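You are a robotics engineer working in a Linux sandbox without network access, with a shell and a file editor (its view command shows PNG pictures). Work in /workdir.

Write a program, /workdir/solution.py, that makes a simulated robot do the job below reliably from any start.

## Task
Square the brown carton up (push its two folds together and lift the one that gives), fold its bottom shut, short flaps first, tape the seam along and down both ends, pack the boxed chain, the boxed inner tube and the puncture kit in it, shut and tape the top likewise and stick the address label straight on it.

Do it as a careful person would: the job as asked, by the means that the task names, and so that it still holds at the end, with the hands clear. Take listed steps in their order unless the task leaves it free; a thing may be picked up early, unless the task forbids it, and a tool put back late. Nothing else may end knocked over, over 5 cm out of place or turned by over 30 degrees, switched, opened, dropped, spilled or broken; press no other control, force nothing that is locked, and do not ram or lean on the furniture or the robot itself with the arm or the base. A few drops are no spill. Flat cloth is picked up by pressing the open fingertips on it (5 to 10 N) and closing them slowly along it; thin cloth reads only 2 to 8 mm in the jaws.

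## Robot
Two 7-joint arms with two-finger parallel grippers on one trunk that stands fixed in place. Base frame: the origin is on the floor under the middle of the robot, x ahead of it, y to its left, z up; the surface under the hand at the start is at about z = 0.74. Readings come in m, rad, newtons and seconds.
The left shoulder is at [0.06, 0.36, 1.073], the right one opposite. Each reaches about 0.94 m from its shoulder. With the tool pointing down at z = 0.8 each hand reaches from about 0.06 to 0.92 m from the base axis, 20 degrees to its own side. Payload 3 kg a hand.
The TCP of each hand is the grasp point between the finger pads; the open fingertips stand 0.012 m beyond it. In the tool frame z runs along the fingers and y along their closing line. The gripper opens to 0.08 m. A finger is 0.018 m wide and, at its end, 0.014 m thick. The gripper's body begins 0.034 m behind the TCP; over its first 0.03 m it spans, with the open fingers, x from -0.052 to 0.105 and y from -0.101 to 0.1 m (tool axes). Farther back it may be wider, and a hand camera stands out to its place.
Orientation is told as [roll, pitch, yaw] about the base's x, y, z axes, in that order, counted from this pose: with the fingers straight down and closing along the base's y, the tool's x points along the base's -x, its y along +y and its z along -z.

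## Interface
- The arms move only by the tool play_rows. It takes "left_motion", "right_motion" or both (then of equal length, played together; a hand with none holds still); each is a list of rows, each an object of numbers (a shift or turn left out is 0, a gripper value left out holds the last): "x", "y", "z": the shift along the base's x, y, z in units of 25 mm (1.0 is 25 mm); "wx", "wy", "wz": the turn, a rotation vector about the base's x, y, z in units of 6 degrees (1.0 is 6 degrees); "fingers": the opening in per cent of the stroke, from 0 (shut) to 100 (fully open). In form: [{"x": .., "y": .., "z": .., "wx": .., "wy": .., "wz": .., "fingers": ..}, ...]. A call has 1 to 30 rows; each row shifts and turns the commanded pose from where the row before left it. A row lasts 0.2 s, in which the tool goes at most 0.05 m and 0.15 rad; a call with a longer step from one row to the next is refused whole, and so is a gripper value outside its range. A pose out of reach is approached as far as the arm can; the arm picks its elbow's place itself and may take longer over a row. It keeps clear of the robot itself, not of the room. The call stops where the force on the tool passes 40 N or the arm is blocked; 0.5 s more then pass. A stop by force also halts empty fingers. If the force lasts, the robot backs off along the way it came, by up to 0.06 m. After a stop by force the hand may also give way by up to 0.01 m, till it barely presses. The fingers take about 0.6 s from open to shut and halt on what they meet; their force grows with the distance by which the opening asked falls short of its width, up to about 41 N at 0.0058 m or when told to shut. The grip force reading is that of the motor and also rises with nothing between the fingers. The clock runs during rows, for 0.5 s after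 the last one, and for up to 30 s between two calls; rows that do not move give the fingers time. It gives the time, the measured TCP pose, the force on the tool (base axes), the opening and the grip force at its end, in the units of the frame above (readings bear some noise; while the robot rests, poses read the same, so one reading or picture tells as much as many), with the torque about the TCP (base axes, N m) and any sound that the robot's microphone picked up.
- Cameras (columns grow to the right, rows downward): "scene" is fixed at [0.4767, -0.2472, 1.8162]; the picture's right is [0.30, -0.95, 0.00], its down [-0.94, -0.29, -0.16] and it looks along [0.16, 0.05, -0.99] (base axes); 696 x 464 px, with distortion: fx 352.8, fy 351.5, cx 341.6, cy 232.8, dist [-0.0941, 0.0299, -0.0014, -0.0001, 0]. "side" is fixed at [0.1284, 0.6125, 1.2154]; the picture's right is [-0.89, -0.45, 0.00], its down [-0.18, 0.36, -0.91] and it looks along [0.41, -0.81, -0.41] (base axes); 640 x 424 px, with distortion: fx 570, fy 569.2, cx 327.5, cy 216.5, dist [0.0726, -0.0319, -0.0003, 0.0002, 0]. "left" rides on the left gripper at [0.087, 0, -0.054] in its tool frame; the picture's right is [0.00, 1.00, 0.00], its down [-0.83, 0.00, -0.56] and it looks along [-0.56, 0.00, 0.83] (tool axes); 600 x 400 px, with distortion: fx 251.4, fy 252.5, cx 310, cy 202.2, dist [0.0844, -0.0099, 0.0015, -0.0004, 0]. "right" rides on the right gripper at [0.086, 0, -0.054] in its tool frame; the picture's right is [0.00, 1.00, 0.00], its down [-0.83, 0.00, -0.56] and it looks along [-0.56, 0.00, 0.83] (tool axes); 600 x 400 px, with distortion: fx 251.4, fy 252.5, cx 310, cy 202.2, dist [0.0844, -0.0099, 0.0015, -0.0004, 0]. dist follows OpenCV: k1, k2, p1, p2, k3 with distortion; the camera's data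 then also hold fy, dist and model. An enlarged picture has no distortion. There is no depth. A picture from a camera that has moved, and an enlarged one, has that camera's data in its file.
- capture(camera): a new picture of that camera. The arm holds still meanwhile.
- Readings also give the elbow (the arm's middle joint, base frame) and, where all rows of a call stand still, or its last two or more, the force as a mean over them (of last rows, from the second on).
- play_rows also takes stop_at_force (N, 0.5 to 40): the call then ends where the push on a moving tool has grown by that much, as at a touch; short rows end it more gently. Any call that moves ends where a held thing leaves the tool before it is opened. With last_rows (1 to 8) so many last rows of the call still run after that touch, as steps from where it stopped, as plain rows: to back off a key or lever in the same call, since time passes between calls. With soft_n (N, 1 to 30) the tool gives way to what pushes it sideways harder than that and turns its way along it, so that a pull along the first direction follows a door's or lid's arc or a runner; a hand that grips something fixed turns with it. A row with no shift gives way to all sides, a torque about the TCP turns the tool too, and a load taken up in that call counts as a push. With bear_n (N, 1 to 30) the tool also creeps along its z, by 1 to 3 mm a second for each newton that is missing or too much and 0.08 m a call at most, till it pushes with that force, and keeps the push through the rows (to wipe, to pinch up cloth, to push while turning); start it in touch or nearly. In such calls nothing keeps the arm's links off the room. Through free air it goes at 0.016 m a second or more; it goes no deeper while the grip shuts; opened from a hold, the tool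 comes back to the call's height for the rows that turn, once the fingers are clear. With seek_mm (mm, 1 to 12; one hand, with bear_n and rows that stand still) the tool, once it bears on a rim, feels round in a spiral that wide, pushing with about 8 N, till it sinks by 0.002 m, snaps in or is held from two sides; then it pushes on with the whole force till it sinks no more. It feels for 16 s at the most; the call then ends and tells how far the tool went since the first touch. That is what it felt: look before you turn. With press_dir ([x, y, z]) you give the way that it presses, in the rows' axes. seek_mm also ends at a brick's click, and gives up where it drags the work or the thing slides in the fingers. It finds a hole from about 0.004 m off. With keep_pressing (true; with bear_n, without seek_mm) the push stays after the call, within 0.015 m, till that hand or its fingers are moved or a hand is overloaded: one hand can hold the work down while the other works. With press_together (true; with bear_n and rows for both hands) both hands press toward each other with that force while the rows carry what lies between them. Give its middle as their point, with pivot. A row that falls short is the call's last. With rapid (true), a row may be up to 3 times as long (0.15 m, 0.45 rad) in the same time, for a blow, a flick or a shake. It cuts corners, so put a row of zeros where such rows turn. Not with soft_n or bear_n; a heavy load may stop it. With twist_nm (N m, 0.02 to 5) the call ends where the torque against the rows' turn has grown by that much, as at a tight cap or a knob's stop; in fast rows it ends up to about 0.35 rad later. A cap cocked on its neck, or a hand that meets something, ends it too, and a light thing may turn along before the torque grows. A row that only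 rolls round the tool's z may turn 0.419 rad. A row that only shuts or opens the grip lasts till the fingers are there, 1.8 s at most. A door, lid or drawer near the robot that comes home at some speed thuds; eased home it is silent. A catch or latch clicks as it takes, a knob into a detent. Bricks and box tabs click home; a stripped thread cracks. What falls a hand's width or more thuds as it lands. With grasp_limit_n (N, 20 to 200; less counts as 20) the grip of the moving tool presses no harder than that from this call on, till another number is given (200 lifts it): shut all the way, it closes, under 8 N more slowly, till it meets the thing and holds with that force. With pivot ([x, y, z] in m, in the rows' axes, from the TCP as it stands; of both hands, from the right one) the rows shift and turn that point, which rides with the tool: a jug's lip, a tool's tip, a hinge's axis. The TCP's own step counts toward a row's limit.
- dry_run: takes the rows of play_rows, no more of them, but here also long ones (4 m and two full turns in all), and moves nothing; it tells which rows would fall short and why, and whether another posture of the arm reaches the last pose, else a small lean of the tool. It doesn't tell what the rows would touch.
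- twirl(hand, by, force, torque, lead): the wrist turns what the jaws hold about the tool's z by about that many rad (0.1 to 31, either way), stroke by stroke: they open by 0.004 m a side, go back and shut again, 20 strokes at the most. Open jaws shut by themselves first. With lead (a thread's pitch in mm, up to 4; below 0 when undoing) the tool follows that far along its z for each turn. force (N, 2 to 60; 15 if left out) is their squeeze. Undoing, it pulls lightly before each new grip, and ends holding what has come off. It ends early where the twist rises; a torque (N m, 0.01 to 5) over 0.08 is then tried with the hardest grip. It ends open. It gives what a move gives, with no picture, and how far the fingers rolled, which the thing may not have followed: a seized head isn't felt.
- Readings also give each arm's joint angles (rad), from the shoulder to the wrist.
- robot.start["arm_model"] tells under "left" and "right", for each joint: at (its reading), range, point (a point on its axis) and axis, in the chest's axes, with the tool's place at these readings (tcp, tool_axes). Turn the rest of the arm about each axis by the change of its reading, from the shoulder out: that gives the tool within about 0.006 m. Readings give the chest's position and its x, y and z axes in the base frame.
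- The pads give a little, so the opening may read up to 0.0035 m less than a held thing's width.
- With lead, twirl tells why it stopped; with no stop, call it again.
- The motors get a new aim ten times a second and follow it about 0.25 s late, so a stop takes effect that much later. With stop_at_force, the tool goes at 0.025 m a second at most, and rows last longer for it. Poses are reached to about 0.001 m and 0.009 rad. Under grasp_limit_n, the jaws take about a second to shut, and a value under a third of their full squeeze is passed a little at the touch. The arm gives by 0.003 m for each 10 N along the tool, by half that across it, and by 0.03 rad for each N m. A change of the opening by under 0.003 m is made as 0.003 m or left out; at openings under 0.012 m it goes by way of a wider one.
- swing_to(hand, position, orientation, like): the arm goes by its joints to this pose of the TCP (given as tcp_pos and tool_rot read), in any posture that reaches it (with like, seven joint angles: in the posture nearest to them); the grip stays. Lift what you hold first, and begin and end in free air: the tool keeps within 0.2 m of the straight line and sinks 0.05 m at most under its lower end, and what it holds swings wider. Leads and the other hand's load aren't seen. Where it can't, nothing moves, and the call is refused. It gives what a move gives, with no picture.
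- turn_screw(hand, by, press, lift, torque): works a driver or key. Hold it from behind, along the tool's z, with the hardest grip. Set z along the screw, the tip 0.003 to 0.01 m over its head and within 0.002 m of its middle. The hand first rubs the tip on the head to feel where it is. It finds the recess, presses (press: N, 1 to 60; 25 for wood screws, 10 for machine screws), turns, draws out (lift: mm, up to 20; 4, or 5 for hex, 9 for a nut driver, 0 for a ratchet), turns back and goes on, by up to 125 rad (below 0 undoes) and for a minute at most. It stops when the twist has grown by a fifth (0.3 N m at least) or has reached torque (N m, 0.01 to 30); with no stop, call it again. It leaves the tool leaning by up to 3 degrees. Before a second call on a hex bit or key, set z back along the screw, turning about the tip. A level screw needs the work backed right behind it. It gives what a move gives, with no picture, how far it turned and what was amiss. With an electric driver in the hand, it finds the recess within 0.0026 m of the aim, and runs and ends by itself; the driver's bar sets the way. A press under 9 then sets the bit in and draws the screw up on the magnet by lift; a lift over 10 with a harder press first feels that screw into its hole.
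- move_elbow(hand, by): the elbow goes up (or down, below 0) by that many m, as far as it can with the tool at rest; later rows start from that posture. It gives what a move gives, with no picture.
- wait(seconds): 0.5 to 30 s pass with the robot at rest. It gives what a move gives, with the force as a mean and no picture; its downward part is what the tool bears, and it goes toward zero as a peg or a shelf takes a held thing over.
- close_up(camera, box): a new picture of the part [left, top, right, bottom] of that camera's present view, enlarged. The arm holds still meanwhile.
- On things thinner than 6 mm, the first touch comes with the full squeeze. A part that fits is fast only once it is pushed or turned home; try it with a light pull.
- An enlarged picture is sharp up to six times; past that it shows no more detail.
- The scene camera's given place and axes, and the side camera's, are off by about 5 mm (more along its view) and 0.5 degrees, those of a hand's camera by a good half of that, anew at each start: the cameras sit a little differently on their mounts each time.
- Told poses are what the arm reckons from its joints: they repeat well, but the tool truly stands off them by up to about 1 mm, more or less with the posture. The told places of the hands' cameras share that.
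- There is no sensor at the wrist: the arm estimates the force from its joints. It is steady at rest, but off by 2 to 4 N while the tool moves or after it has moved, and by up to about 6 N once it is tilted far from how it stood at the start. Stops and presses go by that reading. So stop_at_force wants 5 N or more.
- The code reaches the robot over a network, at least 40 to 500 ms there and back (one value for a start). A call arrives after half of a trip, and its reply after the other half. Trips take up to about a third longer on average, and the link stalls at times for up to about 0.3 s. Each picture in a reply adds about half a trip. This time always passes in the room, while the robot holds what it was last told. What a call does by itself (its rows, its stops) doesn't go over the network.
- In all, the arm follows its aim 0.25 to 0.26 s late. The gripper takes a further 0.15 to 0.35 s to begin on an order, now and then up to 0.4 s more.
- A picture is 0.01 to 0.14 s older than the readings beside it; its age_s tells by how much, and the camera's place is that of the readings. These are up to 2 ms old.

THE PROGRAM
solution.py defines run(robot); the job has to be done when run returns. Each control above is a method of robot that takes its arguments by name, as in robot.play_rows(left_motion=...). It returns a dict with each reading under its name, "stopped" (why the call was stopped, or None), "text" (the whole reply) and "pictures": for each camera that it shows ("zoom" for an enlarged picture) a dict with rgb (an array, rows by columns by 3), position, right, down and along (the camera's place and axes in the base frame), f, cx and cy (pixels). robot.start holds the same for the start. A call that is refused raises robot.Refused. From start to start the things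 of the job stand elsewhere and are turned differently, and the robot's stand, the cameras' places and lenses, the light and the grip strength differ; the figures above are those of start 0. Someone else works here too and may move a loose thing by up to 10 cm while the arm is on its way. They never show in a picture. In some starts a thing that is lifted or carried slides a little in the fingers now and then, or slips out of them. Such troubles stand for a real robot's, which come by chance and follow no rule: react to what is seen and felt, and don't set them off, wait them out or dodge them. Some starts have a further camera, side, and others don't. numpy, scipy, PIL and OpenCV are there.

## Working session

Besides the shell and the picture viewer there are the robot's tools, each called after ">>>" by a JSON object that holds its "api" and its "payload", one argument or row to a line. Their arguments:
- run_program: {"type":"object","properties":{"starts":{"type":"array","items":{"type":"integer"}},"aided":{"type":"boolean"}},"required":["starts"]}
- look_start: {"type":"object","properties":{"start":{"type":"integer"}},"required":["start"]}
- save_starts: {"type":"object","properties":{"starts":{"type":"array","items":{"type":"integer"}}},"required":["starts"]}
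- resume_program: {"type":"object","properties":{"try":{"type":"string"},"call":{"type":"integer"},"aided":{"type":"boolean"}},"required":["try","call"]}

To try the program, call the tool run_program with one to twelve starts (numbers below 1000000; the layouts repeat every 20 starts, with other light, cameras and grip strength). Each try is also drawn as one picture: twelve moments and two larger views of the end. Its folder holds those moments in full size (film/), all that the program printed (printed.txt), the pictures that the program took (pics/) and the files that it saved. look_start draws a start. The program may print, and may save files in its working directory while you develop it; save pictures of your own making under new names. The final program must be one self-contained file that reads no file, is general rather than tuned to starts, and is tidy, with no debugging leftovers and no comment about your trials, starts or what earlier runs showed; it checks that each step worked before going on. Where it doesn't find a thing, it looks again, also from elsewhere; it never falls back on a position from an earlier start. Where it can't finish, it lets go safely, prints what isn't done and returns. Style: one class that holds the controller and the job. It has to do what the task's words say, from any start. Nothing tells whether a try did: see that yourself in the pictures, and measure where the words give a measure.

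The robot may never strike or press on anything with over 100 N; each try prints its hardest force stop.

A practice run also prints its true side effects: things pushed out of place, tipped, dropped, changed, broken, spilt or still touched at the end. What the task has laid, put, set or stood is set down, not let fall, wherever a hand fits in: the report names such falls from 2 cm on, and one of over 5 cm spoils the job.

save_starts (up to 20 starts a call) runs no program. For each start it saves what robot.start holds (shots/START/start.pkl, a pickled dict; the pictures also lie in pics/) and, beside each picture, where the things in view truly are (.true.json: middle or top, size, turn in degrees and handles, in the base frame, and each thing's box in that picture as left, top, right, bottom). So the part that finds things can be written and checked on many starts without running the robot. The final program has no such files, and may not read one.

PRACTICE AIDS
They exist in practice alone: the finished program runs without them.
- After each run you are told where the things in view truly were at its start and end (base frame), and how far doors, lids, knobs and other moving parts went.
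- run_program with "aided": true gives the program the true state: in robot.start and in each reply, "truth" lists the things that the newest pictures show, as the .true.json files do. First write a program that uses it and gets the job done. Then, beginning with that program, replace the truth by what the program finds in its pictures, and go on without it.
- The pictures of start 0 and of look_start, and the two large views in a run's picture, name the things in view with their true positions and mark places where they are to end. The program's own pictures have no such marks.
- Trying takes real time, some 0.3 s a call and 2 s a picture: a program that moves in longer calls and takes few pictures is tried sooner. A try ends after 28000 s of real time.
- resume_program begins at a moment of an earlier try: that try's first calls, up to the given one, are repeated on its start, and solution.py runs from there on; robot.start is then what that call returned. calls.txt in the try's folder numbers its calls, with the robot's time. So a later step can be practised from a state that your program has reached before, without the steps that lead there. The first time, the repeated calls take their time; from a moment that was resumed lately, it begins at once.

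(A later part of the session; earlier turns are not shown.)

```bash
cd /workdir; wc -l src/*; cat src/a_head.py src/a_paths.py src/b_arm.py
```

```text
   306 src/a_head.py
   227 src/a_paths.py
   157 src/b_arm.py
   244 src/c_see.py
   145 src/d_plan.py
   669 src/e_job.py
   140 src/z_dev.py
  1888 total
"""Erect, pack, tape and label a carton with a two-armed robot.

Places are (x, y, heading in degrees) on the table. A hand pose is (TCP position,
tool axes as columns). A box is (centre, axes as columns, half sizes). Shapes and
hand paths are laid out in a thing's own frame, with heights above the table.
"""
import contextlib
import functools
import itertools
import math
import re
from types import SimpleNamespace

import cv2
import numpy as np
from scipy.optimize import least_squares
from scipy.spatial.transform import Rotation
from scipy.stats import siegelslopes

X, Y, Z = EYE = np.eye(3)
TABLE = 0.74
SIDE = {"left": 1, "right": -1}
STROKE = 0.08                                     # full opening of the jaws
CAMERA = np.array([0.087, 0, -0.054])             # in the tool frame
ROW_UNITS = np.repeat([0.025, math.radians(6)], 3)
ATTEMPTS = 5                                      # at each step of the job

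# The carton, measured between the middles of its boards.
LENGTH, WIDTH, WALL, FLAP, BOARD = 0.224, 0.154, 0.091, 0.076, 0.004
FOLDS, FOLD_HEIGHT = 0.37, 0.0037                 # lying flat: fold to fold, and the lower fold over the table
HINGE = {"inverted": FLAP + WALL, "upright": WALL + BOARD / 2}   # upper long flaps

CHAIN, TUBE, KIT = "boxed chain", "boxed inner tube", "puncture kit"
TRAY_NAME, LABEL_NAME, GUN, FLAT = "tray", "label", "tape gun", "flat carton"
GOODS = {CHAIN: (0.115, 0.052, 0.026), TUBE: (0.110, 0.045, 0.045), KIT: (0.085, 0.040, 0.024)}
CEILING = {FLAT: 0.11, "lying": 0.19, "inverted": 0.265, "on end": 0.255, "upright": 0.195}
TRAY, TRAY_FLOOR = (0.19, 0.26, 0.014), 0.004
LABEL, LABEL_HEIGHT = (0.114, 0.076), 0.075
CARTON_FIT = 0.18                                 # the least fit that counts as seeing the carton

# The tape gun lying on its side, x from the handle toward the roller.
GUN_GRIP = np.array([-0.031, -0.0178, 0.027])
GUN_ROLLER = np.array([0.1418, -0.0481, 0.029])
GUN_HUB = np.array([0.0362, 0.0103, 0.054])
GUN_SAG = 16                                      # degrees that it can turn in the jaws before it meets the hand

# Rough postures, from the shoulder to the wrist; the left arm's readings are mirrored.
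BESIDE = (0.0, 0.6, 0.3, 1.9, 0.6, 0.9, -1.6)
ABOVE = (0.0, 0.3, 0.0, 2.2, 0.0, 0.7, 0.0)
WITH_GUN = (0.0, 0.6, 0.15, 1.64, 1.7, 1.26, 0.87)
WITH_LABEL = (-0.15, 0.61, 0.21, 1.97, -2.39, 0.3, 0.87)


class Failure(Exception):
    """A step could not be made to work."""


def vec(*values):
    return np.array(values, float)


def unit(v):
    return v / np.linalg.norm(v, axis=-1, keepdims=True)


def sin(degrees):
    return np.sin(np.radians(degrees))


def cos(degrees):
    return np.cos(np.radians(degrees))


def bearing_of(v):
    return math.degrees(math.atan2(v[1], v[0]))


def wrap(degrees, middle=0.0, period=360.0):
    """The equivalent angle that is nearest to middle."""
    return (degrees - middle + period / 2) % period - period / 2 + middle


def rot(axis, degrees):
    return Rotation.from_rotvec(np.multiply.outer(np.radians(degrees), axis)).as_matrix()


def down(yaw):
    """Tool axes with the fingers pointing down."""
    return rot(Z, yaw) @ np.diag([-1.0, 1.0, -1.0])


def flank(side, lean, swing=0.0):
    """Tool axes on the +y or -y side of a thing: jaws along x, fingers leaning inward."""
    return rot(Y, -swing) @ rot(X, -side * lean) @ down(-side * 90)


def tip(point, axes, edge=0.0):
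    """The hand pose that puts the fingertips (or an edge of them) at a point."""
    return point - axes @ vec(edge, 0, 0.012), axes


def origin(place):
    return vec(place[0], place[1], TABLE)


def placed(place, thing):
    """A hand pose or a box, from a thing's frame into the base frame."""
    turn = rot(Z, place[2])
    return (origin(place) + turn @ thing[0], turn @ thing[1], *thing[2:])


def seen_from(place, pose):
    """A pose, from the base frame into a thing's frame."""
    turn = rot(Z, -place[2])
    return turn @ (pose[0] - origin(place)), turn @ pose[1]


def key_at(place, key):
    return {hand: placed(place, pose) for hand, pose in key.items()}


def shifted(place, x=0.0, y=0.0, heading=0.0):
    return vec(*(origin(place) + rot(Z, place[2]) @ vec(x, y, 0))[:2], place[2] + heading)


def apart(place, other_place):
    """How far two places differ; a degree counts as 2 mm."""
    return np.linalg.norm((place - other_place) * vec(1, 1, 0.002), axis=-1)


def block(x, y, z):
    """An axis-parallel box from its three ranges."""
    low, high = np.array([x, y, z], float).T
    return (low + high) / 2, EYE, (high - low) / 2


def hand_boxes(pose, gap):
    """Fingers, body, camera and wrist of a hand."""
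    parts = [block((-0.03, 0.03), (-0.102, 0.102), (-0.1, -0.034)),
             block((-0.055, -0.03), (-0.02, 0.02), (-0.087, -0.046)),
             block((0.075, 0.113), (-0.018, 0.018), (-0.085, -0.052)),
             block((-0.088, 0.045), (-0.045, 0.045), (-0.155, -0.11)),
             block((-0.05, 0.05), (-0.05, 0.05), (-0.25, -0.155))]
    for s in (1, -1):
        parts += [block((-0.009, 0.009), sorted((s * gap / 2, s * (gap / 2 + 0.014))), (-0.01, 0.012)),
                  block((-0.011, 0.011), sorted((s * gap / 2, s * (gap / 2 + 0.026))), (-0.034, -0.01))]
    return [(pose[0] + pose[1] @ c, pose[1] @ axes, half) for c, axes, half in parts]


def carton_boxes(stance, angles=(0, 0, 0, 0, 0)):
    """The boards of the carton.

    The angles are those of the upper flaps at -x, +x, -y and +y (0 is straight up,
    90 is shut) and the skew of the walls. Its length is along x, but along y when lying.
    """
    if stance == FLAT:
        return flat_boxes()
    boards, slant = [], rot(Z, angles[4])
    for i, s in enumerate((-1, 1)):
        walls = ((slant @ (s * Y * WIDTH / 2), rot(Z, s * 90), LENGTH, WALL, angles[2 + i]),
                 (s * X * LENGTH / 2, slant @ rot(Z, 90 - s * 90), WIDTH - BOARD, WALL - 2 * BOARD, angles[i]))
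        for centre, axes, width, height, angle in walls:
            boards.append((centre, axes, vec(BOARD, width + BOARD, height) / 2))
            for up, bend in ((1, angle), (-1, 90 * (stance == "upright"))):
                flap = axes @ rot(Y, -up * bend)
                boards.append((centre + up * (Z * height + flap[:, 2] * FLAP) / 2, flap,
                               vec(BOARD, width - BOARD / 2, FLAP) / 2))
    if stance == "lying":
        turn, middle = rot(Z, -90) @ rot(X, 90), Z * (WIDTH * cos(angles[4]) + BOARD) / 2
    elif stance == "on end":
        turn, middle = rot(Y, -90), vec(BOARD / 2 - FLAP, 0, LENGTH + BOARD) / 2
    else:
        turn, middle = EYE, Z * (HINGE[stance] - WALL / 2)
    return [(turn @ c + middle, turn @ axes, half) for c, axes, half in boards]


def flat_boxes():
    """The flat carton; the fold that gives is at -y."""
    boards, fold, slit = [], FOLDS / 2, (LENGTH - WIDTH) / 2
    for start, end, band, z in ((slit, fold, WALL / 2 - BOARD, (BOARD, 0.0105)),
                                (-fold, slit, WALL / 2, (BOARD, 0.0125)),
                                (-slit, fold, WALL / 2, (0, BOARD)),
                                (-fold, -slit, WALL / 2 - BOARD, (0, BOARD))):
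        boards.append(block((-band, band), (start, end), z))
        boards += [block(sorted((s * band, s * (band + FLAP))), (start + 0.0028, end - 0.0028), z) for s in (1, -1)]
    return boards


def goods_boxes(name, floor=TRAY_FLOOR):
    size = vec(*GOODS[name])
    return [(Z * (floor + size[2] / 2), EYE, size / 2)]


def tray_boxes():
    x, y, z = TRAY[0] / 2, TRAY[1] / 2, (0, TRAY[2])
    return [box for s in (1, -1) for box in (block(sorted((s * x, s * (x - 0.008))), (-y, y), z),
                                             block((-x, x), sorted((s * y, s * (y - 0.008))), z))]


def label_boxes(height):
    return [(Z * height, EYE, vec(*LABEL, 0.0004) / 2)]


def feeder_boxes():
    """The feeder, in the frame of the label that lies on it."""
    return [block((-0.034, 0.085), (-0.06, 0.06), (0, LABEL_HEIGHT - 0.001))]


def gun_boxes(under_handle=0.016):
    return [block((-0.152, -0.022), (-0.0288, -0.0068), (under_handle, 0.042)),
            block((-0.018, 0.09), (-0.044, 0.064), (0, 0.054)),
            block((0.09, 0.154), (-0.06, 0.0), (0, 0.054)),
            block((-0.045, -0.018), (-0.02, 0.032), (0, 0.02))]


SOLIDS = {name: goods_boxes(name) for name in GOODS} | {
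    TRAY_NAME: [(Z * TRAY[2] / 2, EYE, vec(*TRAY) / 2)], GUN: gun_boxes(0),
    LABEL_NAME: feeder_boxes() + [block((-LABEL[0] / 2, 0), (-LABEL[1] / 2, LABEL[1] / 2), (0.03, LABEL_HEIGHT))]}


def outline(boxes, spacing=0.007, shortest=0.008):
    """Points along the edges of boxes, with the directions of those edges."""
    points, directions = [], []
    for centre, axes, half in boxes:
        for k in range(3):
            if 2 * half[k] < shortest:
                continue
            count = max(2, round(2 * half[k] / spacing))
            along = np.outer((2 * np.arange(count) + 1) / count - 1, axes[:, k] * half[k])
            a, b = (axes[:, j] * half[j] for j in range(3) if j != k)
            for corner in (a + b, a - b, b - a, -a - b):
                points.append(centre + corner + along)
                directions.append(np.tile(axes[:, k], (count, 1)))
    return np.vstack(points), np.vstack(directions)


def shape(boxes, rings=(), colour=None):
    """What a camera sees of a thing: solid boxes, edges (also level rings) and the first box's colour."""
    points, directions = outline(boxes)
    for centre, radius in rings:
        angles = np.linspace(0, 360, round(radius * 1000), endpoint=False)
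        spokes = rot(Z, angles) @ X
        points = np.vstack([points, centre + radius * spokes])
        directions = np.vstack([directions, np.cross(Z, spokes)])
    return SimpleNamespace(boxes=boxes, points=points, directions=directions, colour=colour)


def colours_of(rgb, usual):
    """Hue, saturation, and brightness as a multiple of the usual one."""
    hue, saturation, value = cv2.split(cv2.cvtColor(rgb.astype(np.float32), cv2.COLOR_RGB2HSV))
    return hue, saturation, value / usual


def tint(hue, span, saturation):
    return lambda h, s, v: (abs(wrap(h - hue)) < span) & (s > saturation)


def cloth_colour(h, s, v):
    return tint(10, 12, 0.55)(h, s, v) | tint(220, 25, 0.25)(h, s, v)


SHAPES = {
    KIT: shape(goods_boxes(KIT), colour=tint(278, 35, 0.15)),
    CHAIN: shape(goods_boxes(CHAIN), colour=lambda h, s, v: tint(24, 12, 0.2)(h, s, v) & (v * (0.3 + s) > 1.05)),
    TUBE: shape(goods_boxes(TUBE), colour=tint(175, 35, 0.15)),
    GUN: shape(gun_boxes()[:1], [(GUN_HUB, 0.037), (GUN_HUB, 0.054), (vec(*GUN_ROLLER[:2], 0.055), 0.012)],
               colour=tint(0, 13, 0.45)),
    LABEL_NAME: shape(label_boxes(LABEL_HEIGHT), colour=lambda h, s, v: (s < 0.28) & (v > 1.15)),
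    TRAY_NAME: shape(tray_boxes()),
    FLAT: shape(flat_boxes())}


def hidden(points, eye, boxes):
    """Which points have a box between them and the eye."""
    blocked = np.zeros(len(points), bool)
    for centre, axes, half in boxes:
        start, way = (points - centre) @ axes, (eye - points) @ axes + 1e-12
        half = np.maximum(half - 0.0004, 0.0001)
        a, b = (-half - start) / way, (half - start) / way
        blocked |= np.maximum(np.minimum(a, b).max(1), 0) < np.minimum(np.maximum(a, b).min(1), 0.9)
    return blocked


def distance(points, boxes):
    """Signed distance from each point to the nearest box."""
    nearest = np.full(points.shape[:-1], 1.0)
    for centre, axes, half in boxes:
        outside = np.abs((points - centre) @ axes) - half
        gap = np.linalg.norm(np.maximum(outside, 0), axis=-1) + np.minimum(outside.max(-1), 0)
        nearest = np.minimum(nearest, gap)
    return nearest


def spread(places, points):
    """The points of a thing in the base frame, for each of many places."""
    c, s = cos(places[:, 2:3]), sin(places[:, 2:3])
    x, y, z = points.T
    return np.stack(np.broadcast_arrays(places[:, :1] + c * x - s * y, places[:, 1:2] + s * x + c * y, z + TABLE), -1)


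def lattice(middle, spans, steps):
    ranges = [m + step * np.arange(-round(span / step), round(span / step) + 1)
              for m, span, step in zip(middle, spans, steps)]
    return np.stack(np.meshgrid(*ranges, indexing="ij"), -1).reshape(-1, len(ranges))


# A key maps hands to (TCP position, tool axes, opening); a path is a list of keys.

def both(make):
    return {hand: make(side) for hand, side in SIDE.items()}


def raised(key, height):
    return {hand: (position + Z * height, *rest) for hand, (position, *rest) in key.items()}


def lookout(target, bearing, radius=0.25, height=0.28):
    """A hand pose whose camera looks at a point, which it sees clear of the fingers."""
    axes = down(bearing - 180) @ rot(Y, 26 - math.degrees(math.atan2(radius, height)))
    return target + rot(Z, bearing) @ vec(radius, 0, height) - axes @ CAMERA, axes, STROKE


def parked(hand):
    return {hand: (vec(0.38, {"left": 0.38, "right": -0.6}[hand], 1.08), down(-60 * SIDE[hand]), STROKE)}


def other(hand):
    return "right" if hand == "left" else "left"


def dragging(half):
    """Fingertips on the walls of the flat carton."""
    return both(lambda s: (*tip(vec(0, s * half, 0.012), flank(s, 8)), 0.048))


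def at_folds(left, right):
    """The fingertips' inner edges at the height of the flat carton's two hinges."""
    spots = {1: vec(0, left, FOLD_HEIGHT), -1: vec(0, right, FOLD_HEIGHT + 0.005)}
    return both(lambda s: (*tip(spots[s], flank(s, 6 + 2 * s), -0.009), 0.048))


def squaring(fold=FOLDS / 2, span=FOLDS, effort=1.0):
    """Paths that start the fold that gives, bend the carton well past square and ease it back."""
    def key(angle, roll, shift):
        squeeze = np.interp(angle, (2, 4, 6, 8, 10, 15, 25, 50), (*vec(10, 15, 17, 17, 14) * effort, 6, 3, 0)) / 1000
        left = vec(0, fold - shift, FOLD_HEIGHT + 0.22 * sin(roll))
        diagonal = rot(X, roll) @ vec(0, -0.22 - 0.15 * cos(angle), 0.15 * sin(angle))
        right = left + diagonal + unit(diagonal) * (span - FOLDS - squeeze)
        return {"left": (*tip(left, flank(1, max(8, angle - roll - 45)), -0.009), 0.048),
                "right": (*tip(right, flank(-1, min(4 + angle / 5, 8)), -0.009), 0.048)}

    start = [key(a, 0, max(0, a - 10) / 3000) for a in (2, 4, 6, 8, 10, 15, 25)]
    bend = [key(a, np.interp(a, (25, 50, 90, 135), (0, 5, 22, 47)), np.interp(a, (25, 135), (0.005, 0.11)))
            for a in range(30, 136, 5)]
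    ease = [key(a, np.interp(a, (90, 135), (9, 47)), np.interp(a, (90, 135), (0.09, 0.11))) for a in range(130, 89, -5)]
    away = {"left": vec(0, 0.015, 0.02), "right": vec(0, -0.04, 0)}
    return start, bend, ease + [{hand: (p + away[hand], *rest) for hand, (p, *rest) in ease[-1].items()}]


def clamping(centre, half, lean, swing):
    """The fingertips of both hands on the two sides of a thing."""
< truncated lines 370-429 >
...n (0.11, 0.06)]
            + [long_fold("upright", -a, r, 0, True) for a, r in arc],
            [long_fold("upright", -a, 0.05, 0.005, True) for a in (120, 105, 90, 75, 60)])


def scooping(hand):
    """A hand gets under a splayed long flap and brings it up and over; the left one may push the carton aside."""
    position, axes, opening = long_fold("upright", -85, spare={"left": 0.008, "right": 0.024}[hand])[hand]
    return ([{hand: (position - axes[:, 2] * back + Z * up, axes, opening)}
             for back, up in ((0.05, 0.06), (0.05, 0), (0, 0))]
            + [{hand: long_fold("upright", a)[hand]} for a in (-80, -65, -50, -40, -25, -10, 0, 15, 30, 45, 60)])


def holding(x, y, height, axes, opening=STROKE):
    """The outer edges of the fingertips at a point."""
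    return (*tip(vec(x, y, height), axes, 0.009), opening)


def gun_hold(sag):
    """The tool's axes in the frame of a gun that has turned so far in the jaws."""
    return down(0) @ rot(Y, -sag)


def taping(stance, sag=0.0, twist=17.0, slide=0.0):
    """The gun's paths: up the far end, over its edge, along the seam, round and down the near end, the cut, away.

    At last it comes forward again, where the wrist can level it without turning over.
    sag and slide tell how far the gun has turned in the jaws and slid out of them.
    A station is the roller's place, the gun's pitch and how far the hand rolls on beyond that:
    the handle then wedges between the jaws, which is what presses the roller on an end wall.
    On the upright carton the tails stop half way down, where those of the bottom begin.
    """
    def key(x, z, pitch, roll=0.0):
        roller, axes = vec(x, 0, HINGE[stance] + BOARD / 2 + z), rot(Y, pitch) @ np.column_stack([-Z, X, -Y])
        grip = roller + axes @ (GUN_GRIP - GUN_ROLLER - X * slide)
        return {"right": (grip, rot(Y, roll) @ axes @ gun_hold(sag), None)}

    def path(*stations):
        return [key(*station) for station in stations]

    wall, back = (LENGTH + BOARD) / 2 + 0.012, -0.7 * twist
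    start, end = (-0.054, -0.054) if stance == "inverted" else (-0.042, -0.041)
    return SimpleNamespace(
        far_end=path((wall + 0.022, 0.04, 0), (wall + 0.016, start, 0), (wall - 0.004, start, 0)),
        rise=path((wall, start, 0, twist), (wall, -0.004, 0, twist)),
        corner=path((wall, -0.006, 0), (wall, 0, 0), (0.124, 0.009, 0), (0.119, 0.0145, 0), (0.112, 0.0145, 0)),
        landing=path((0.112, 0.0145, 0), (0.106, 0.0145, 0), (0.104, 0.008, 0)),
        first_half=path((0.104, 0.008, 0), (0, 0.008, 0)),
        second_half=path(*((-0.108 * part, 0.008 - 0.0025 * part, -58 * part) for part in np.linspace(0, 1, 13))),
        rounding=path((-0.111, 0.015, -59), (-0.127, 0.014, -62), (-0.136, 0.004, -66), (-0.136, -0.007, -66)),
        descent=path((0.003 - wall, -0.011, -66), (0.001 - wall, 0.0012 * back - 0.011, -66, back),
                     (0.001 - wall, end, -66, back)),
        cut=path(*((-wall - gap, end, pitch, back)
                   for gap, pitch in ((0, -54), (0.001, -42), (0.003, -36), (0.005, -30), (0.007, -24)))),
        away=path((-0.18, end, -30, back), (-0.18, 0.04, -25)),
        forward=path((0.06, 0.06, 0)))


def lowering(name, hand):
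    """Where a hand lets go of a thing in the carton: the chain at the near end, the others stacked in the middle."""
    x, floor, roll = {CHAIN: (-0.035, 0.008, 28), TUBE: (0.001, 0.005, 0), KIT: (0.001, 0.05, 0)}[name]
    _, width, height = GOODS[name]
    z = floor + (height - 0.002) * cos(roll) + width / 2 * sin(roll)
    return {hand: (vec(x, 0, z), rot(Y, roll) @ down(-90 * SIDE[hand]) @ rot(Y, 15), None)}


def grasping(name, hand, yaw, floor=TRAY_FLOOR):
    """The open jaws round the top of a thing that is to be packed."""
    _, width, height = GOODS[name]
    return {hand: (Z * (floor + height - 0.002), down(yaw) @ rot(Y, 15), min(width + 0.018, 0.065))}


def pinching_ends(opening):
    """The jaws of both hands round the short flaps of the upright carton."""
    return both(lambda s: (vec(-s * LENGTH / 2, s * 0.038, 0.152), flank(s, 14), opening))


def label_hand(point, pitch, opening=None):
    """The right hand with its jaws one above the other, pointing along +x and down."""
    return {"right": (point, rot(Y, -pitch) @ down(90), opening)}


def peeling(height=LABEL_HEIGHT):
    """The way of the jaws round the label's free end."""
    edge = vec(-LABEL[0] / 2, 0, height)
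    return [label_hand(edge + vec(x, 0, z), 45, opening) for x, z, opening in
            ((-0.0177, 0.0297, 0.04), (0.0035, 0.0085, 0.04), (0.0125, 0.0255, 0.04))]


def laying(top):
    """The label's far end touches first; then the hand sinks and lays the rest down."""
    far = vec(0.05, -0.036, top)
    return [label_hand(far + vec(-back, 0, up), pitch) for back, up, pitch in
            ((0.088, 0.12, 35), (0.086, 0.07, 35), (0.094, 0.05, 45), (0.102, 0.022, 55))]


def work(boxes, *parts, errand=None, overhang=0.03):
    """What a piece of work asks of the carton's place.

    parts are (path, rough posture); an errand is a path in the base frame that must pass the carton.
    """
    hands = [box for path, _ in parts for key in path for p, axes, opening in key.values()
             for box in hand_boxes((p, axes), STROKE if opening is None else opening)]
    points = outline(hands + boxes, 0.012, 0)[0]
    points = points[np.argsort(points[:, 2])]
    points = points[np.unique(np.round(points[:, :2] / 0.012), axis=0, return_index=True)[1]]
    visitors = [box for key in errand or () for p, axes, _ in key.values() for box in hand_boxes((p, axes), STROKE)]
    wrists = [[key[hand][0] - 0.25 * key[hand][1][:, 2] for hand in SIDE]
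              for path, _ in parts for key in path if len(key) > 1]
    return SimpleNamespace(parts=parts, wrists=np.reshape(wrists, (-1, 2, 3)), low=points[points[:, 2] < 0.1],
                           carton=outline(boxes, 0.015)[0], visitors=visitors, overhang=overhang)


class CartonPacker:
    """The robot's controller and the job."""

    def __init__(self, robot):
        self.robot, self.now = robot, dict(robot.start)
        self.arms = robot.start["arm_model"]
        self.chest = vec(*robot.start["chest position"]), np.transpose(robot.start["chest axes"])
        self.aim = {hand: self.pose(hand) for hand in SIDE}       # the poses that the rows shift
        self.mount = {hand: np.zeros(6) for hand in SIDE}         # errors of the cameras' told places
        self.load = {}                                            # hand -> (thing held, hand's pose on it)
        self.things, self.clutter, self.edge, self.gun_home = {}, [], 0.0, None
        self.place, self.stance, self.angles = None, FLAT, np.zeros(5)
        self.former = None                                        # the carton before a change that may not have worked
        self.cuts = 0                                             # how often the tape was heard to part

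    # ---------------------------------------------------------------------- arms

    def call(self, control, **arguments):
        reply = getattr(self.robot, control)(**arguments)
        self.now.update(reply)
        self.cuts += len(re.findall(r"\bsnap\b", reply.get("text", "")))
        for hand in re.findall(r"(left|right) hand\): the held thing left", reply.get("stopped") or ""):
            self.unload(hand)
        return reply

    def unload(self, hand):
        """Note that what a hand held now lies somewhere under it."""
        if hand in self.load:
            name, (position, hold) = self.load.pop(hand)
            turn = self.pose(hand)[1] @ hold.T
            self.things[name] = vec(*(self.pose(hand)[0] - turn @ position)[:2], bearing_of(turn @ X))

    def pose(self, hand):
        return (vec(*self.now[hand + "_tcp_pos"]),
                Rotation.from_euler("xyz", self.now[hand + "_tool_rot"]).as_matrix() @ down(0))

    def gap(self, hand):
        return self.now[hand + "_finger_gap"]

    def force(self, hand):
        return vec(*self.now[hand + "_force"])

    def plan_rows(self, path, speed, turn):
        """Cut a path into rows: (the number of its key, the row for each hand, the poses after it)."""
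        rows, aim, hands = [], dict(self.aim), {hand for key in path for hand in key}
        for number, key in enumerate(path):
            steps = {hand: np.zeros(6) for hand in hands}
            for hand, (position, axes, _) in key.items():
                steps[hand] = np.r_[position - aim[hand][0], Rotation.from_matrix(axes @ aim[hand][1].T).as_rotvec()]
            length = max(max(np.linalg.norm(s[:3]) / speed, np.linalg.norm(s[3:]) / turn) for s in steps.values())
            count, row = max(1, math.ceil(length - 0.02)), {}
            for hand, step in steps.items():
                row[hand] = dict(zip(("x", "y", "z", "wx", "wy", "wz"), (step / count / ROW_UNITS).tolist()))
                if hand in key and key[hand][2] is not None:
                    row[hand]["fingers"] = min(100.0, 100 * float(key[hand][2]) / STROKE)
            for _ in range(count):
                aim = aim | {hand: (aim[hand][0] + step[:3] / count,
                                    Rotation.from_rotvec(step[3:] / count).as_matrix() @ aim[hand][1])
                             for hand, step in steps.items()}
                rows.append((number, row, aim))
        return rows

    def move(self, path, place=None, speed=0.012, turn=0.1, slack=0.006, **options):
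        """Play a path, with at most that speed and turn in a row; tells whether a touch ended it.

        Where a hand falls short by no more than slack, the path goes on from there.
        """
        path = [key if place is None else key_at(place, key) for key in path]
        rows, again = self.plan_rows(path, speed, turn), False
        while rows:
            some, rows = rows[:30], rows[30:]
            motions = {hand + "_motion": [row[hand] for _, row, _ in some] for hand in some[0][1]}
            reply = self.call("play_rows", **motions, **options)
            short = {hand: (int(row), float(by)) for hand, row, by in
                     re.findall(r"(left|right) hand out of reach.*row (\d+):.*short by ([\d.]+) m", reply["text"])}
            number, row, self.aim = some[max((row for row, _ in short.values()), default=len(some)) - 1]
            astray = row if reply["stopped"] or "bear_n" in options else short
            self.aim = self.aim | {hand: self.pose(hand) for hand in astray}
            if reply["stopped"]:
                if "as much as was asked" in reply["stopped"]:
                    return True
                raise Failure(reply["stopped"])
            if any(by > slack for _, by in short.values()):
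                raise Failure("a pose is out of reach")
            if short:
                again = number > 0 or not again
                path = path[number + (not again):]
                rows = self.plan_rows(path, speed, turn)
        return False

    def gently(self, path, place=None, limit=9, **options):
        """Play a path on which the hands should meet no more than a small force."""
        if self.move(path, place, stop_at_force=limit, **options):
            raise Failure("a hand met something in its way")

    def step(self, shifts, **options):
        """Shift hands along the base's axes."""
        key = {hand: (self.aim[hand][0] + shift, self.aim[hand][1], None) for hand, shift in shifts.items()}
        return self.move([key], **options)

    def grip(self, hands, opening, limit=200):
        self.call("play_rows", grasp_limit_n=limit,
                  **{hand + "_motion": [{"fingers": 100 * float(opening) / STROKE}] * 3 for hand in hands})

    def pause(self, seconds):
        self.call("wait", seconds=seconds)

    def swing(self, hand, pose, posture):
        """Take an arm by its joints to a pose, in about that posture."""
        self.call("swing_to", hand=hand, position=pose[0].tolist(), like=list(posture),
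                  orientation=Rotation.from_matrix(pose[1] @ down(0).T).as_euler("xyz").tolist())
        self.aim[hand] = self.pose(hand)

    def reach_below(self, hand, axes):
        """How far a hand and its load reach below the TCP."""
        boxes = hand_boxes((np.zeros(3), axes), STROKE)
        if hand in self.load:
            name, (position, hold) = self.load[hand]
            boxes += [(axes @ hold.T @ (c - position), axes @ hold.T @ a, half) for c, a, half in SOLIDS[name]]
        return max(abs(a[2]) @ half - c[2] for c, a, half in boxes)

    def travel(self, key, place=None, ceiling=None, speed=0.045, slack=0.008):
        """Bring hands to poses through the free air over the work, turning each the way its wrist can."""
        def coordinates(hand, position, axes):
            tilt = Rotation.align_vectors([axes[:, 2]], [-Z])[0]
            yaw = bearing_of(tilt.inv().apply(axes[:, 1])) - 90
            return np.r_[position, tilt.as_rotvec(), wrap(yaw, -45 * SIDE[hand])]

        key = key if place is None else key_at(place, key)
        floor = TABLE + (ceiling or CEILING[self.stance])
        self.aim.update({hand: self.pose(hand) for hand in key})
        ends = {hand: (coordinates(hand, *self.aim[hand]), coordinates(hand, *goal[:2])) for hand, goal in key.items()}
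        pieces = max(math.ceil(np.linalg.norm((b - a) * vec(0, 0, 0, 2, 2, 2, 0.025)) + 0.01) for a, b in ends.values())
        path = [{} for _ in range(pieces + 1)]
        for hand, (a, b) in ends.items():
            for number, between in enumerate(np.linspace(a, b, pieces + 1)):
                axes = Rotation.from_rotvec(between[3:6]).as_matrix() @ down(between[6])
                height = max(between[2], floor + self.reach_below(hand, axes))
                path[number][hand] = vec(*between[:2], height), axes, key[hand][2] if number else None
        self.move(path, speed=speed, turn=0.14, slack=0.1)
        for hand in key:
            joints = self.now[hand + "_joint angles"]
            if abs(joints[4]) > 2.3 and joints[5] < 0:
                self.untwist(hand, path[-1][hand], floor, (0, 0.3, 0.2, joints[3], 0, 0.8, -0.8))
            elif abs(joints[2]) > 1.15 and hand not in self.load:
                self.untwist(hand, path[-1][hand], floor, (0, 0.3, 0.2, joints[3], 0, *joints[5:]))
        self.move([path[-1], key], speed=speed, turn=0.14, slack=slack)

    def untwist(self, hand, goal, floor, posture):
        """Bring an arm whose wrist has turned over or whose elbow has drifted aside back into a handy posture."""
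        floor += 0.15 if hand in self.load else 0.05
        start, goal = ((vec(*position[:2], max(position[2], floor + self.reach_below(hand, axes))), axes, None)
                       for position, axes in (self.pose(hand), goal[:2]))
        self.move([{hand: start}], speed=0.04, slack=0.1)
        with contextlib.suppress(self.robot.Refused):
            self.swing(hand, goal, posture)
```

```bash
cd /workdir; cat src/d_plan.py
```

```text
    # -------------------------------------------------------- choosing where to work

    def kinematics(self, hand, joints):
        """TCP positions, tool axes and Jacobians for many postures."""
        model = self.arms[hand]
        turn, shift = np.tile(self.chest[1], (len(joints), 1, 1)), np.tile(self.chest[0], (len(joints), 1))
        axes, points = [], []
        for axis, point, angle in zip(model["axis"], model["point"], (joints - model["at"]).T):
            axes.append(turn @ axis)
            points.append(turn @ point + shift)
            turn = turn @ rot(unit(vec(*axis)), np.degrees(angle))
            shift = points[-1] - turn @ point
        tcp, axes = turn @ model["tcp"] + shift, np.stack(axes, 1)
        jacobian = np.concatenate([np.cross(axes, tcp[:, None] - np.stack(points, 1)), axes], 2)
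        return tcp, turn @ np.transpose(model["tool_axes"]), jacobian.transpose(0, 2, 1)

    def joint_margin(self, path, posture, places):
        """For each place, how far the joints keep from their limits along a path; below 0 if out of reach."""
        margin = np.ones(len(places))
        for hand in SIDE:
            low, high = np.transpose(self.arms[hand]["range"])
            low[3] = 0.55                              # a straighter elbow adds no reach
            low[5] += 0.15                             # the arm does not swing its elbow to spare this joint
            joints = np.tile(posture, (len(places), 1))
            for number, (position, axes, _) in enumerate(key[hand] for key in path if hand in key):
                position, axes = spread(places, position[None])[:, 0], rot(Z, places[:, 2]) @ axes
                for left_to_go in range(9 if number else 22, -1, -1):
                    tcp, tool, jacobian = self.kinematics(hand, joints)
                    error = np.c_[position - tcp, Rotation.from_matrix(axes @ tool.transpose(0, 2, 1)).as_rotvec()]
                    ease = (np.exp((low - joints) / 0.3) - np.exp((joints - high) / 0.3)) * 0.15 * (left_to_go > 3)
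                    wanted = error[..., None] - jacobian @ ease[..., None]
                    step = ease + (jacobian.transpose(0, 2, 1) @ np.linalg.solve(
                        jacobian @ jacobian.transpose(0, 2, 1) + 1e-4 * np.eye(6), wanted))[..., 0]
                    joints = np.clip(joints + step / np.maximum(1, abs(step).max(1, keepdims=True) / 0.4), low, high)
                miss = np.linalg.norm(error * vec(1, 1, 1, 0.2, 0.2, 0.2), axis=1)
                spare = np.minimum(joints - low, high - joints).min(1)
                margin = np.minimum(margin, np.where(miss > 0.002, -10 * miss, spare))
        return margin

    def arm_gap(self, wrists, places):
        """For each place, how far either wrist keeps from the other arm, as seen from above."""
        gaps, ends = [], [spread(places, points)[..., :2] for points in wrists.transpose(1, 0, 2)]
        for hand, own, foreign in zip(SIDE, ends, ends[::-1]):
            shoulder = (self.chest[0] + self.chest[1] @ self.arms[hand]["point"][1])[:2]
            arm, way = own - shoulder, foreign - shoulder
            part = np.clip((way * arm).sum(-1) / (arm * arm).sum(-1), 0, 1)
            gaps.append(np.linalg.norm(way - part[..., None] * arm, axis=-1).min(1, initial=1))
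        return np.min(gaps, axis=0)

    def obstacles(self, without=()):
        return self.clutter + [placed(place, box) for name, place in self.things.items() if name not in without
                               for box in SOLIDS[name]]

    def rate(self, job, places):
        """How well each place suits a piece of work: 1 is ample and 0 is the limit."""
        if isinstance(job, dict):
            return np.max([self.rate(way, places) for way in job.values()], axis=0)

        def room(points, boxes):
            return lambda some: distance(spread(some, points), boxes).min(1) / 0.02

        feet, obstacles = job.carton[job.carton[:, 2] < 0.005], self.obstacles()
        tests = [lambda some: (spread(some, feet)[..., 0].min(1) - self.edge + job.overhang) / 0.02,
                 lambda some: (self.arm_gap(job.wrists, some) - 0.14) / 0.04,
                 room(job.low[::9], obstacles), room(job.carton[::15], job.visitors),
                 room(job.low, obstacles), room(job.carton, job.visitors)]
        tests += [lambda some, part=part: self.joint_margin(*part, some) / 0.2 for part in job.parts]
        rating = np.ones(len(places))
        for test in tests:
            hopeful = np.flatnonzero(rating >= min(0, rating.max() - 0.3))
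            for part in np.array_split(hopeful, 1 + len(hopeful) // 300):
                rating[part] = np.minimum(rating[part], test(places[part]))
        return rating

    def best_place(self, jobs):
        """A place that suits the next piece of work, and as many of the following ones as can be."""
        places = lattice((0.56, -0.12, -4), (0.11, 0.21, 20), (0.01, 0.014, 5))
        rating = self.rate(jobs[0], places)
        places, rating = (a[rating >= min(0.4, rating.max())] for a in (places, rating))
        for job in jobs[1:]:
            further = np.minimum(rating, self.rate(job, places))
            if further.max() < 0.4:
                break
            places, rating = places[further >= 0.4], further[further >= 0.4]
        crowd = apart(places[:, None], places) < 0.025
        return places[np.argmax(rating + 0.01 * (crowd @ rating) - 0.008 * abs(places[:, 2] + 4))]

    @staticmethod
    def standing_ways(aside=0.0, *parts):
        """The hands may turn the lying carton over different parts of their swing."""
        return {swing: work(flat_boxes() if parts else carton_boxes("lying"), *parts,
                            ([{hand: (p + Y * aside, *rest) for hand, (p, *rest) in key.items()}
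                              for path in standing_up(swing) for key in path][::2], BESIDE), overhang=0.06)
                for swing in (29, 21)}

    def squaring_ways(self):
        _, bend, ease = squaring()
        return self.standing_ways(-0.025, ([at_folds(0.193, -0.193)] + bend[::3] + ease[::3] + ease[-2:], BESIDE))

    def taping_job(self, stance):
        paths = taping(stance)
        gun = paths.far_end[:2] + paths.rise[-1:] + paths.second_half[::6] + paths.descent + paths.away[:1]
        return work(carton_boxes(stance, (90, 90, 45, 45, 0)), (gun, WITH_GUN),
                    ([{"left": holding(0, 0.06, HINGE[stance], flank(1, 40))}], BESIDE),
                    errand=self.gun_errand())

    def gun_errand(self):
        return [key_at(self.things[GUN], {"right": (GUN_GRIP, down(0), None)})]

    @staticmethod
    def turning_job():
        return work(carton_boxes("inverted"),
                    *(([key for path in flip for key in path][::2], BESIDE) for flip in turning_over()))

    @staticmethod
    def splaying_job():
        return work(carton_boxes("upright"), (splaying()[0][::3], BESIDE))

    def packing_ways(self, name):
        """For each hand that can pick a thing up: how it does so, and what that asks of the carton's place."""
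        ways, place = {}, self.things[name]
        for hand, side in SIDE.items():
            margins = {yaw: self.joint_margin([raised(grasping(name, hand, yaw), z) for z in (0.2, 0)],
                                              ABOVE[:6] + (-math.radians(abs(yaw)),), place[None])[0]
                       for yaw in (0, -180 * side)}
            yaw = max(margins, key=lambda y: margins[y] + 0.2 * (y == 0))
            if margins[yaw] > 0.05:
                fetch = [key_at(place, raised(grasping(name, hand, yaw), z)) for z in (0, 0.04, 0.08, 0.12)]
                ways[hand, yaw] = work(carton_boxes("upright", (0, 0, -79, -79, 0)),
                                       ([raised(lowering(name, hand), z) for z in (0.2, 0)], BESIDE), errand=fetch)
        if not ways:
            raise Failure(f"the {name} is out of reach")
        return ways

    @staticmethod
    def shutting_job():
        return work(carton_boxes("upright"),
                    ([short_fold("upright", 0, 0.1, 0.012), short_fold("upright", 135, 0.036)], BESIDE),
                    (scooping("left")[:6] + scooping("right")[:6], BESIDE))

    def labelling_job(self, aside=0.0):
        boxes = [(centre + Y * aside, *rest) for centre, *rest in carton_boxes("upright", (90, 90, 90, 90, 0))]
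        return work(boxes, (laying(HINGE["upright"])[::3], WITH_LABEL),
                    errand=[key_at(self.things[LABEL_NAME], key) for key in peeling()])
```

```bash
cd /workdir; sed -n 1,340p src/e_job.py
```

```text
    # ------------------------------------------------------------------- looking

    def photos(self, hands=SIDE):
        return [self.develop(hand, self.call("capture", camera=hand)["pictures"][hand]) for hand in hands]

    def watch(self, turn=0):
        """Pictures of the carton from its two sides."""
        target = origin(self.place) + Z * CEILING[self.stance] / 2.2
        self.travel(both(lambda s: lookout(target, 25 + turn + 90 * s)), slack=0.1)
        return self.photos()

    def match_carton(self, views, stance, guess, angles, free, reach):
        """Fit the carton's place and the free ones of its angles; gives place, angles and quality."""
        def quality(index, value):
            trial = np.where(np.arange(5) == index, value, angles)
            return self.score(views, shape(carton_boxes(stance, trial)), place[None], 0.001, others)[0]

        others, angles = self.obstacles(), angles.copy()
        place, best = self.fit(views, shape(carton_boxes(stance, angles)), guess, reach, 5 + 170 * reach, others)
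        for spans in ((45, 45, 45, 45, 24), (6, 6, 6, 6, 3))[:2 * bool(free)]:
            for index in free:
                values = angles[index] + np.linspace(-1, 1, 7 + spans[index] // 3) * spans[index]
                angles[index] = max(values, key=lambda v: quality(index, v) - 0.0002 * abs(v - angles[index]))
            place, best = self.fit(views, shape(carton_boxes(stance, angles)), place, 0.005, 2, others)
        return place, angles, best

    def find_carton(self, *free):
        """Measure the carton, which may also be as it formerly was. free are the angles that may have changed."""
        states = [(self.stance, self.place, self.angles)] + [self.former] * bool(self.former)
        for turn in (0, -35, 30):
            views, fits = self.watch(turn), []
            for reach in (0.018, 0.13):
                fits += [(state[0], *self.match_carton(views, *state, free, reach)) for state in states]
                stance, place, angles, quality = max(fits, key=lambda fit: fit[3])
                if quality > 1.3 * CARTON_FIT and (abs(place - self.place) < (0.009, 0.009, 4)).all():
                    break
            if quality > CARTON_FIT:
                self.stance, self.place, self.angles, self.former = stance, place, angles, None
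                return views
        raise Failure("the carton is not to be seen")

    def expect(self, stance, place, angles):
        """Note how the carton should be after the next move; the next look decides whether it is."""
        self.former = self.stance, self.place, self.angles
        self.stance, self.place, self.angles = stance, place, vec(*angles)

    def locate(self, name, hand, bearings=(None, 180, 250, 110)):
        """Find a thing from where the hand is, or else from elsewhere; tells whether it has moved."""
        before = self.things[name]
        for bearing in bearings:
            if bearing is not None:
                self.travel({hand: lookout(origin(before), -SIDE[hand] * bearing, 0.12, 0.34)}, slack=0.1)
            place = self.recognise(name, self.photos([hand]), before)
            if place is not None:
                self.things[name] = place
                return bearing is not None or apart(place, before) > 0.015
        raise Failure(f"the {name} is not to be seen")

    def search(self, name):
        """Find a thing that may have fallen out of a hand: near where it should be, or anywhere on the table."""
        hand = "left" if self.things[name][1] > 0 else "right"
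        self.travel(parked(other(hand)))
        try:
            self.locate(name, hand, (180, 250))
        except Failure:
            place = self.recognise(name, self.look_round(), self.things[name])
            if place is None:
                raise
            self.things[name] = place
            self.travel(parked("left") | parked("right"))

    def stays(self, name, place, hands):
        """Whether the hands, from where they are, still see a thing in its place."""
        seen = self.recognise(name, self.photos(hands), place)
        return seen is not None and apart(seen, place) < 0.009

    def look_round(self, aside=0.0):
        """Pictures of the whole table from several viewpoints."""
        def viewpoint(x, y, z, yaw, tilt):
            def pose(s):
                axes = down(-s * yaw) @ rot(Y, tilt)
                return vec(x - aside, s * (y + aside) - 0.13, z) - axes @ CAMERA, axes, STROKE
            return both(pose)

        views = []
        for spot in ((0.60, 0.29, 1.15, 0, 34), (0.64, 0.36, 1.10, 80, 34),
                     (0.73, 0.29, 1.12, 150, 15), (0.56, 0.36, 1.05, 90, 0)):
            self.travel(viewpoint(*spot), slack=0.1)
            views += self.photos()
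        return views

    def survey(self, attempt):
        """Look over the table, check the cameras against each other and find all the things."""
        views = self.look_round(0.04 * attempt)
        if not self.calibrate(views):
            raise Failure("the pictures have too little in common")
        self.read_table(views)
        self.things = {}
        for name in (KIT, TUBE, CHAIN, TRAY_NAME, GUN, LABEL_NAME, FLAT):
            goods = [self.things[n] for n in GOODS if n in self.things]
            hint = vec(self.edge + 0.2, {GUN: -0.5, LABEL_NAME: -0.3, FLAT: -0.15}.get(name, 0.2), -90 * (name == GUN))
            place = self.recognise(name, views, np.mean(goods, 0) if goods and name in (*GOODS, TRAY_NAME) else hint)
            if place is None:
                raise Failure(f"the {name} is not to be seen")
            self.things[name] = place
        self.place, self.gun_home = self.things.pop(FLAT), self.things[GUN]

    # ----------------------------------------------------------- moving the carton

    def bring(self, goal, hands, **options):
        """Move hands that have hold of the carton so that it comes to another place."""
        hold = {hand: (*seen_from(self.place, self.aim[hand]), None) for hand in hands}
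        path = [key_at(place, hold) for place in np.linspace(self.place, goal, 7)]
        self.move(path[:1] * 3 * ("bear_n" in options) + path[1:], **options)
        self.place = vec(*goal)

    def drag(self, goal):
        """Slide the flat carton under the fingertips; where only one hand reaches it, without turning it."""
        key, aside = dragging(0.115), {}
        if self.joint_margin([key], BESIDE, self.place[None])[0] < 0.05:
            hand = "left" if self.place[1] > 0 else "right"
            key, aside, goal = {hand: dragging(0)[hand]}, parked(other(hand)), vec(*goal[:2], self.place[2])
        self.travel(key_at(self.place, raised(key, 0.018)) | aside)
        self.move([key], self.place, 0.006)
        self.bring(goal, key, speed=0.008, turn=0.04, bear_n=7)

    def pinch_and_carry(self, goal, key):
        """Carry the open carton by its upright flaps."""
        self.travel(key_at(self.place, raised(key, 0.045)) | ({} if "left" in key else parked("left")))
        self.gently([key], self.place)
        self.grip(key, 0)
        if any(abs(self.gap(hand) - BOARD) > 0.003 for hand in key):
            raise Failure("a flap was missed")
        self.step({hand: Z * 0.008 for hand in key})
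        self.bring(goal, key, speed=0.015)
        self.step({hand: Z * -0.0075 for hand in key}, speed=0.004)
        self.grip(key, 0.04)

    def squeeze(self, path):
        """Close both hands on the carton and make sure that they bear on it."""
        before = self.force("left") - self.force("right")
        self.move(path, self.place, 0.005)
        if (self.force("left") - self.force("right") - before) @ rot(Z, self.place[2]) @ Y < 6:
            raise Failure("the hands found no hold on the carton")

    def clamp_and_carry(self, goal):
        """Carry the carton between the fingertips of both hands."""
        def key(spare, lift=0.0):
            return clamping(Z * (HINGE[self.stance] - 0.02 + lift), (WIDTH + BOARD) / 2 + spare, 22, -5)

        self.travel(key(0.02, 0.04), self.place)
        self.gently([key(0.02)], self.place)
        self.squeeze([key(-0.005)])
        self.move([key(-0.005, 0.01)], self.place, 0.006)
        self.bring(goal, SIDE, speed=0.015, turn=0.06)
        self.move([key(-0.005), key(0.025)], self.place, 0.005)

    def carry(self, goal):
        """Take the carton elsewhere in the way that its state allows, and look where it has come to be."""
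        if self.stance == FLAT:
            self.drag(goal)
            return self.find_flat()
        if self.stance == "upright" and max(self.angles[:2]) < 20:
            self.pinch_and_carry(goal, pinching_ends(0.04))
        elif self.stance == "inverted" and max(self.angles[2:4]) < 20:
            side = 1 if self.place[2] < -50 else -1
            self.pinch_and_carry(goal - (0, 0, 180 * (side > 0)),
                                 {"right": (vec(0, side * WIDTH / 2, 0.228), down(90 + 90 * side), 0.04)})
            self.place[2] = wrap(self.place[2], 0, 180)
        else:
            self.clamp_and_carry(goal)
        self.find_carton()

    def make_room(self, *jobs):
        """Move the carton if its place does not suit the next piece of work; gives the best way to do that work."""
        for _ in range(4):
            rating = self.rate(jobs[0], self.place[None])[0] if abs(self.place[2]) < 50 else -9
            if rating > 0.15:
                break
            goal = self.best_place(jobs)
            if self.rate(jobs[0], goal[None])[0] < rating + 0.2:
                break
            self.carry(goal)
        if self.rate(jobs[0], self.place[None])[0] < -0.4:
            raise Failure("there is no room to work")
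        return self.best_way(jobs[0])

    def best_way(self, job):
        return max(job, key=lambda way: self.rate(job[way], self.place[None])[0]) if isinstance(job, dict) else None

    def tumble(self, paths, stance, shift=0.0, spin=0.0):
        """Turn the carton by a quarter between both hands."""
        approach, squeeze, turn, land, release = paths
        if self.stance == stance:
            return
        place = self.place
        self.travel(approach[0], place)
        self.move(approach[1:], place)
        self.squeeze(squeeze)
        self.expect(stance, shifted(place, shift, 0, spin), (90 * (stance == "on end"),) * 4 + (0,))
        self.move(turn, place, 0.015, 0.08)
        self.move(land, place, 0.004)
        self.move(release, place, 0.008)
        self.find_carton(4)
        if self.stance != stance:
            raise Failure("the carton did not turn")

    # ------------------------------------------------------------------- the job

    def find_flat(self):
        for height in (0.15, 0.26):
            self.travel(raised(at_folds(0.15, -0.15), height), self.place, slack=0.1)
            place = self.recognise(FLAT, self.photos(), self.place)
            if place is not None:
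                self.place = place
                return
        raise Failure("the flat carton is not to be seen")

    def square_up(self, attempt):
        """Push the two folds together, lift the one that gives, and bend the walls past square."""
        fold, gun = FOLDS / 2, [placed(self.things[GUN], box) for box in SOLIDS[GUN]]
        if distance(spread(self.place[None], SHAPES[FLAT].points), gun).min() < 0.04:
            self.take_gun(0.012)
            self.put_down("right", self.gun_home - (0, 0.06, 0))
        beside = at_folds(fold + 0.007, -fold - 0.007)
        for last_look in (False, True):
            self.find_flat()
            self.make_room(self.squaring_ways())
            self.travel(raised(beside, 0.04), self.place)
            if last_look or self.stays(FLAT, self.place, SIDE):
                break
        self.gently([beside], self.place)
        self.move([at_folds(fold - 0.001, -fold - 0.007)], self.place, 0.004)
        if not self.move([{"right": at_folds(0, 0.015 - fold)["right"]}], self.place, 0.002, stop_at_force=8):
            raise Failure("the folds were not between the hands")
        poses = (seen_from(self.place, self.pose(hand)) for hand in SIDE)
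        left, right = ((position + axes @ vec(-0.009, 0, 0.012))[1] for position, axes in poses)
        start, bend, ease = squaring(left, left - right, 1 + attempt / 5)
        self.move(start + bend, self.place, 0.01, 0.06)
        self.pause(4)
        self.move(ease, self.place, 0.01, 0.06)
        self.expect("lying", shifted(self.place, 0, left - fold - 0.025), (0, 0, 0, 0, -9))
        self.find_carton(4)
        if self.stance == FLAT or abs(self.angles[4]) > 25:
            raise Failure("the carton did not stay open")

    def stand_up(self, attempt):
        self.tumble(standing_up(self.best_way(self.standing_ways()), self.angles[4]), "inverted", spin=-90)

    def fold_short_flaps(self, attempt):
        """Bend the short flaps well in, so that they stay near the level."""
        bottom = self.stance == "inverted"
        if not bottom:
            self.make_room(*self.closing_jobs())
        fold = functools.partial(short_fold, self.stance, across=self.place[2] < -50)
        arc = [(0, 0.05), (15, 0.05), (30, 0.05), (45, 0.04), (60, 0.04), (75, 0.032), (90, 0.032), (105, 0.032),
               (120, 0.032), (135, 0.036)] + [(144, 0.039), (153, 0.04)] * bottom
        self.travel(fold(0, 0.1, 0.012), self.place)
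        self.move([fold(0, 0.05, 0.012)] + [fold(a, r) for a, r in arc], self.place)
        self.pause(9)
        self.move([fold(a, 0.03, 0.005) for a in range(arc[-1][0] - 15, 59, -15)], self.place)
        self.angles[:2] = 92 if bottom else 80
        self.find_carton(0, 1)
        if min(self.angles[:2]) < (83 if bottom else 65):
            raise Failure("the short flaps did not stay in")

    def set_long_flaps(self, arc):
        """Press the long flaps shut, so that they stay half way."""
        self.move([long_fold(self.stance, a, r) for a, r in arc], self.place)
        self.pause(9)
        self.move([long_fold(self.stance, a, 0.05, 0.005) for a in (75, 60, 45, 30)], self.place)
        self.angles[:4] = (92, 92, 51, 51) if self.stance == "inverted" else (88, 88, 37, 37)
        self.find_carton(2, 3)
        if min(self.angles[2:4]) < 27:
            raise Failure("the long flaps did not stay in")

    def fold_long_bottom_flaps(self, attempt):
        self.make_room(self.taping_job("inverted"), self.turning_job())
        self.travel(long_fold("inverted", 0, 0.11, 0.02), self.place)
        self.move([long_fold("inverted", 0, 0.055, 0.015)], self.place)
        self.set_long_flaps([(0, 0.055), (15, 0.055), (30, 0.052), (45, 0.052), (60, 0.05), (75, 0.05), (85, 0.05),
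                             (92, 0.05)])

    def fold_long_top_flaps(self, attempt):
        """The right hand holds the short flaps down till the left long flap lies over them."""
        def hold(height):
            return {"right": holding(0, -0.05, height, flank(-1, 18))}

        left, right = scooping("left"), scooping("right")
        self.travel(left[0] | hold(0.17), self.place)
        self.move([left[1] | hold(0.12), left[2] | hold(0.089)] + left[3:], self.place)
        self.move([hold(0.16)] + right[:2], self.place, 0.025)
        self.move(right[2:], self.place)
        self.set_long_flaps([(75, 0.05), (85, 0.05), (93, 0.05)])

    def take(self, name, key, width, limit, lift=0.04):
        """Pick a thing up, unless it is seen to have been moved while the hand came down; tells whether it did."""
        (hand, (position, axes, _)), = key.items()
        for last_look in (False, True):
            self.move([raised(key, 0.15)], self.things[name], 0.03)
            if self.locate(name, hand):
                return False
            self.move([raised(key, 0.035)], self.things[name], 0.025)
            if last_look or self.stays(name, self.things[name], [hand]):
                break
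        self.gently([key], self.things[name])
        self.grip([hand], 0, limit)
        if abs(self.gap(hand) - width + 0.001) > 0.005:
            raise Failure(f"the {name} was missed")
        self.load[hand] = name, (position, axes)
        self.step({hand: Z * lift})
        return True

    def take_gun(self, lift):
        grasp = {"right": (GUN_GRIP, down(0), 0.05)}
        for _ in range(4):
            self.travel(raised(grasp, 0.15), self.things[GUN])
            if self.take(GUN, grasp, 0.023, 30, lift):
                return
        raise Failure("the tape gun does not stay in its place")

    def put_down(self, hand, place):
        """Set down what a hand holds."""
        name, (position, axes) = self.load[hand]
        key, self.things[name] = {hand: (position, axes, None)}, place
        if np.linalg.norm(self.pose(hand)[0] - placed(place, key[hand])[0]) > 0.11:
            self.travel(raised(key, 0.03), place, speed=0.035)
        self.move([raised(key, 0.012)], place)
        self.move([raised(key, -0.006)], place, 0.004, stop_at_force=6)
        self.grip([hand], self.gap(hand) + 0.02)
        del self.load[hand]
        self.step({hand: Z * 0.06}, speed=0.025)

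    def return_gun(self, attempt):
        """See that the gun lies in its old place, and put it there if not."""
        if attempt:
            self.search(GUN)
        for _ in range(3):
            self.travel({"right": (GUN_GRIP + Z * 0.15, down(0), 0.05)}, self.things[GUN])
            self.locate(GUN, "right")
```

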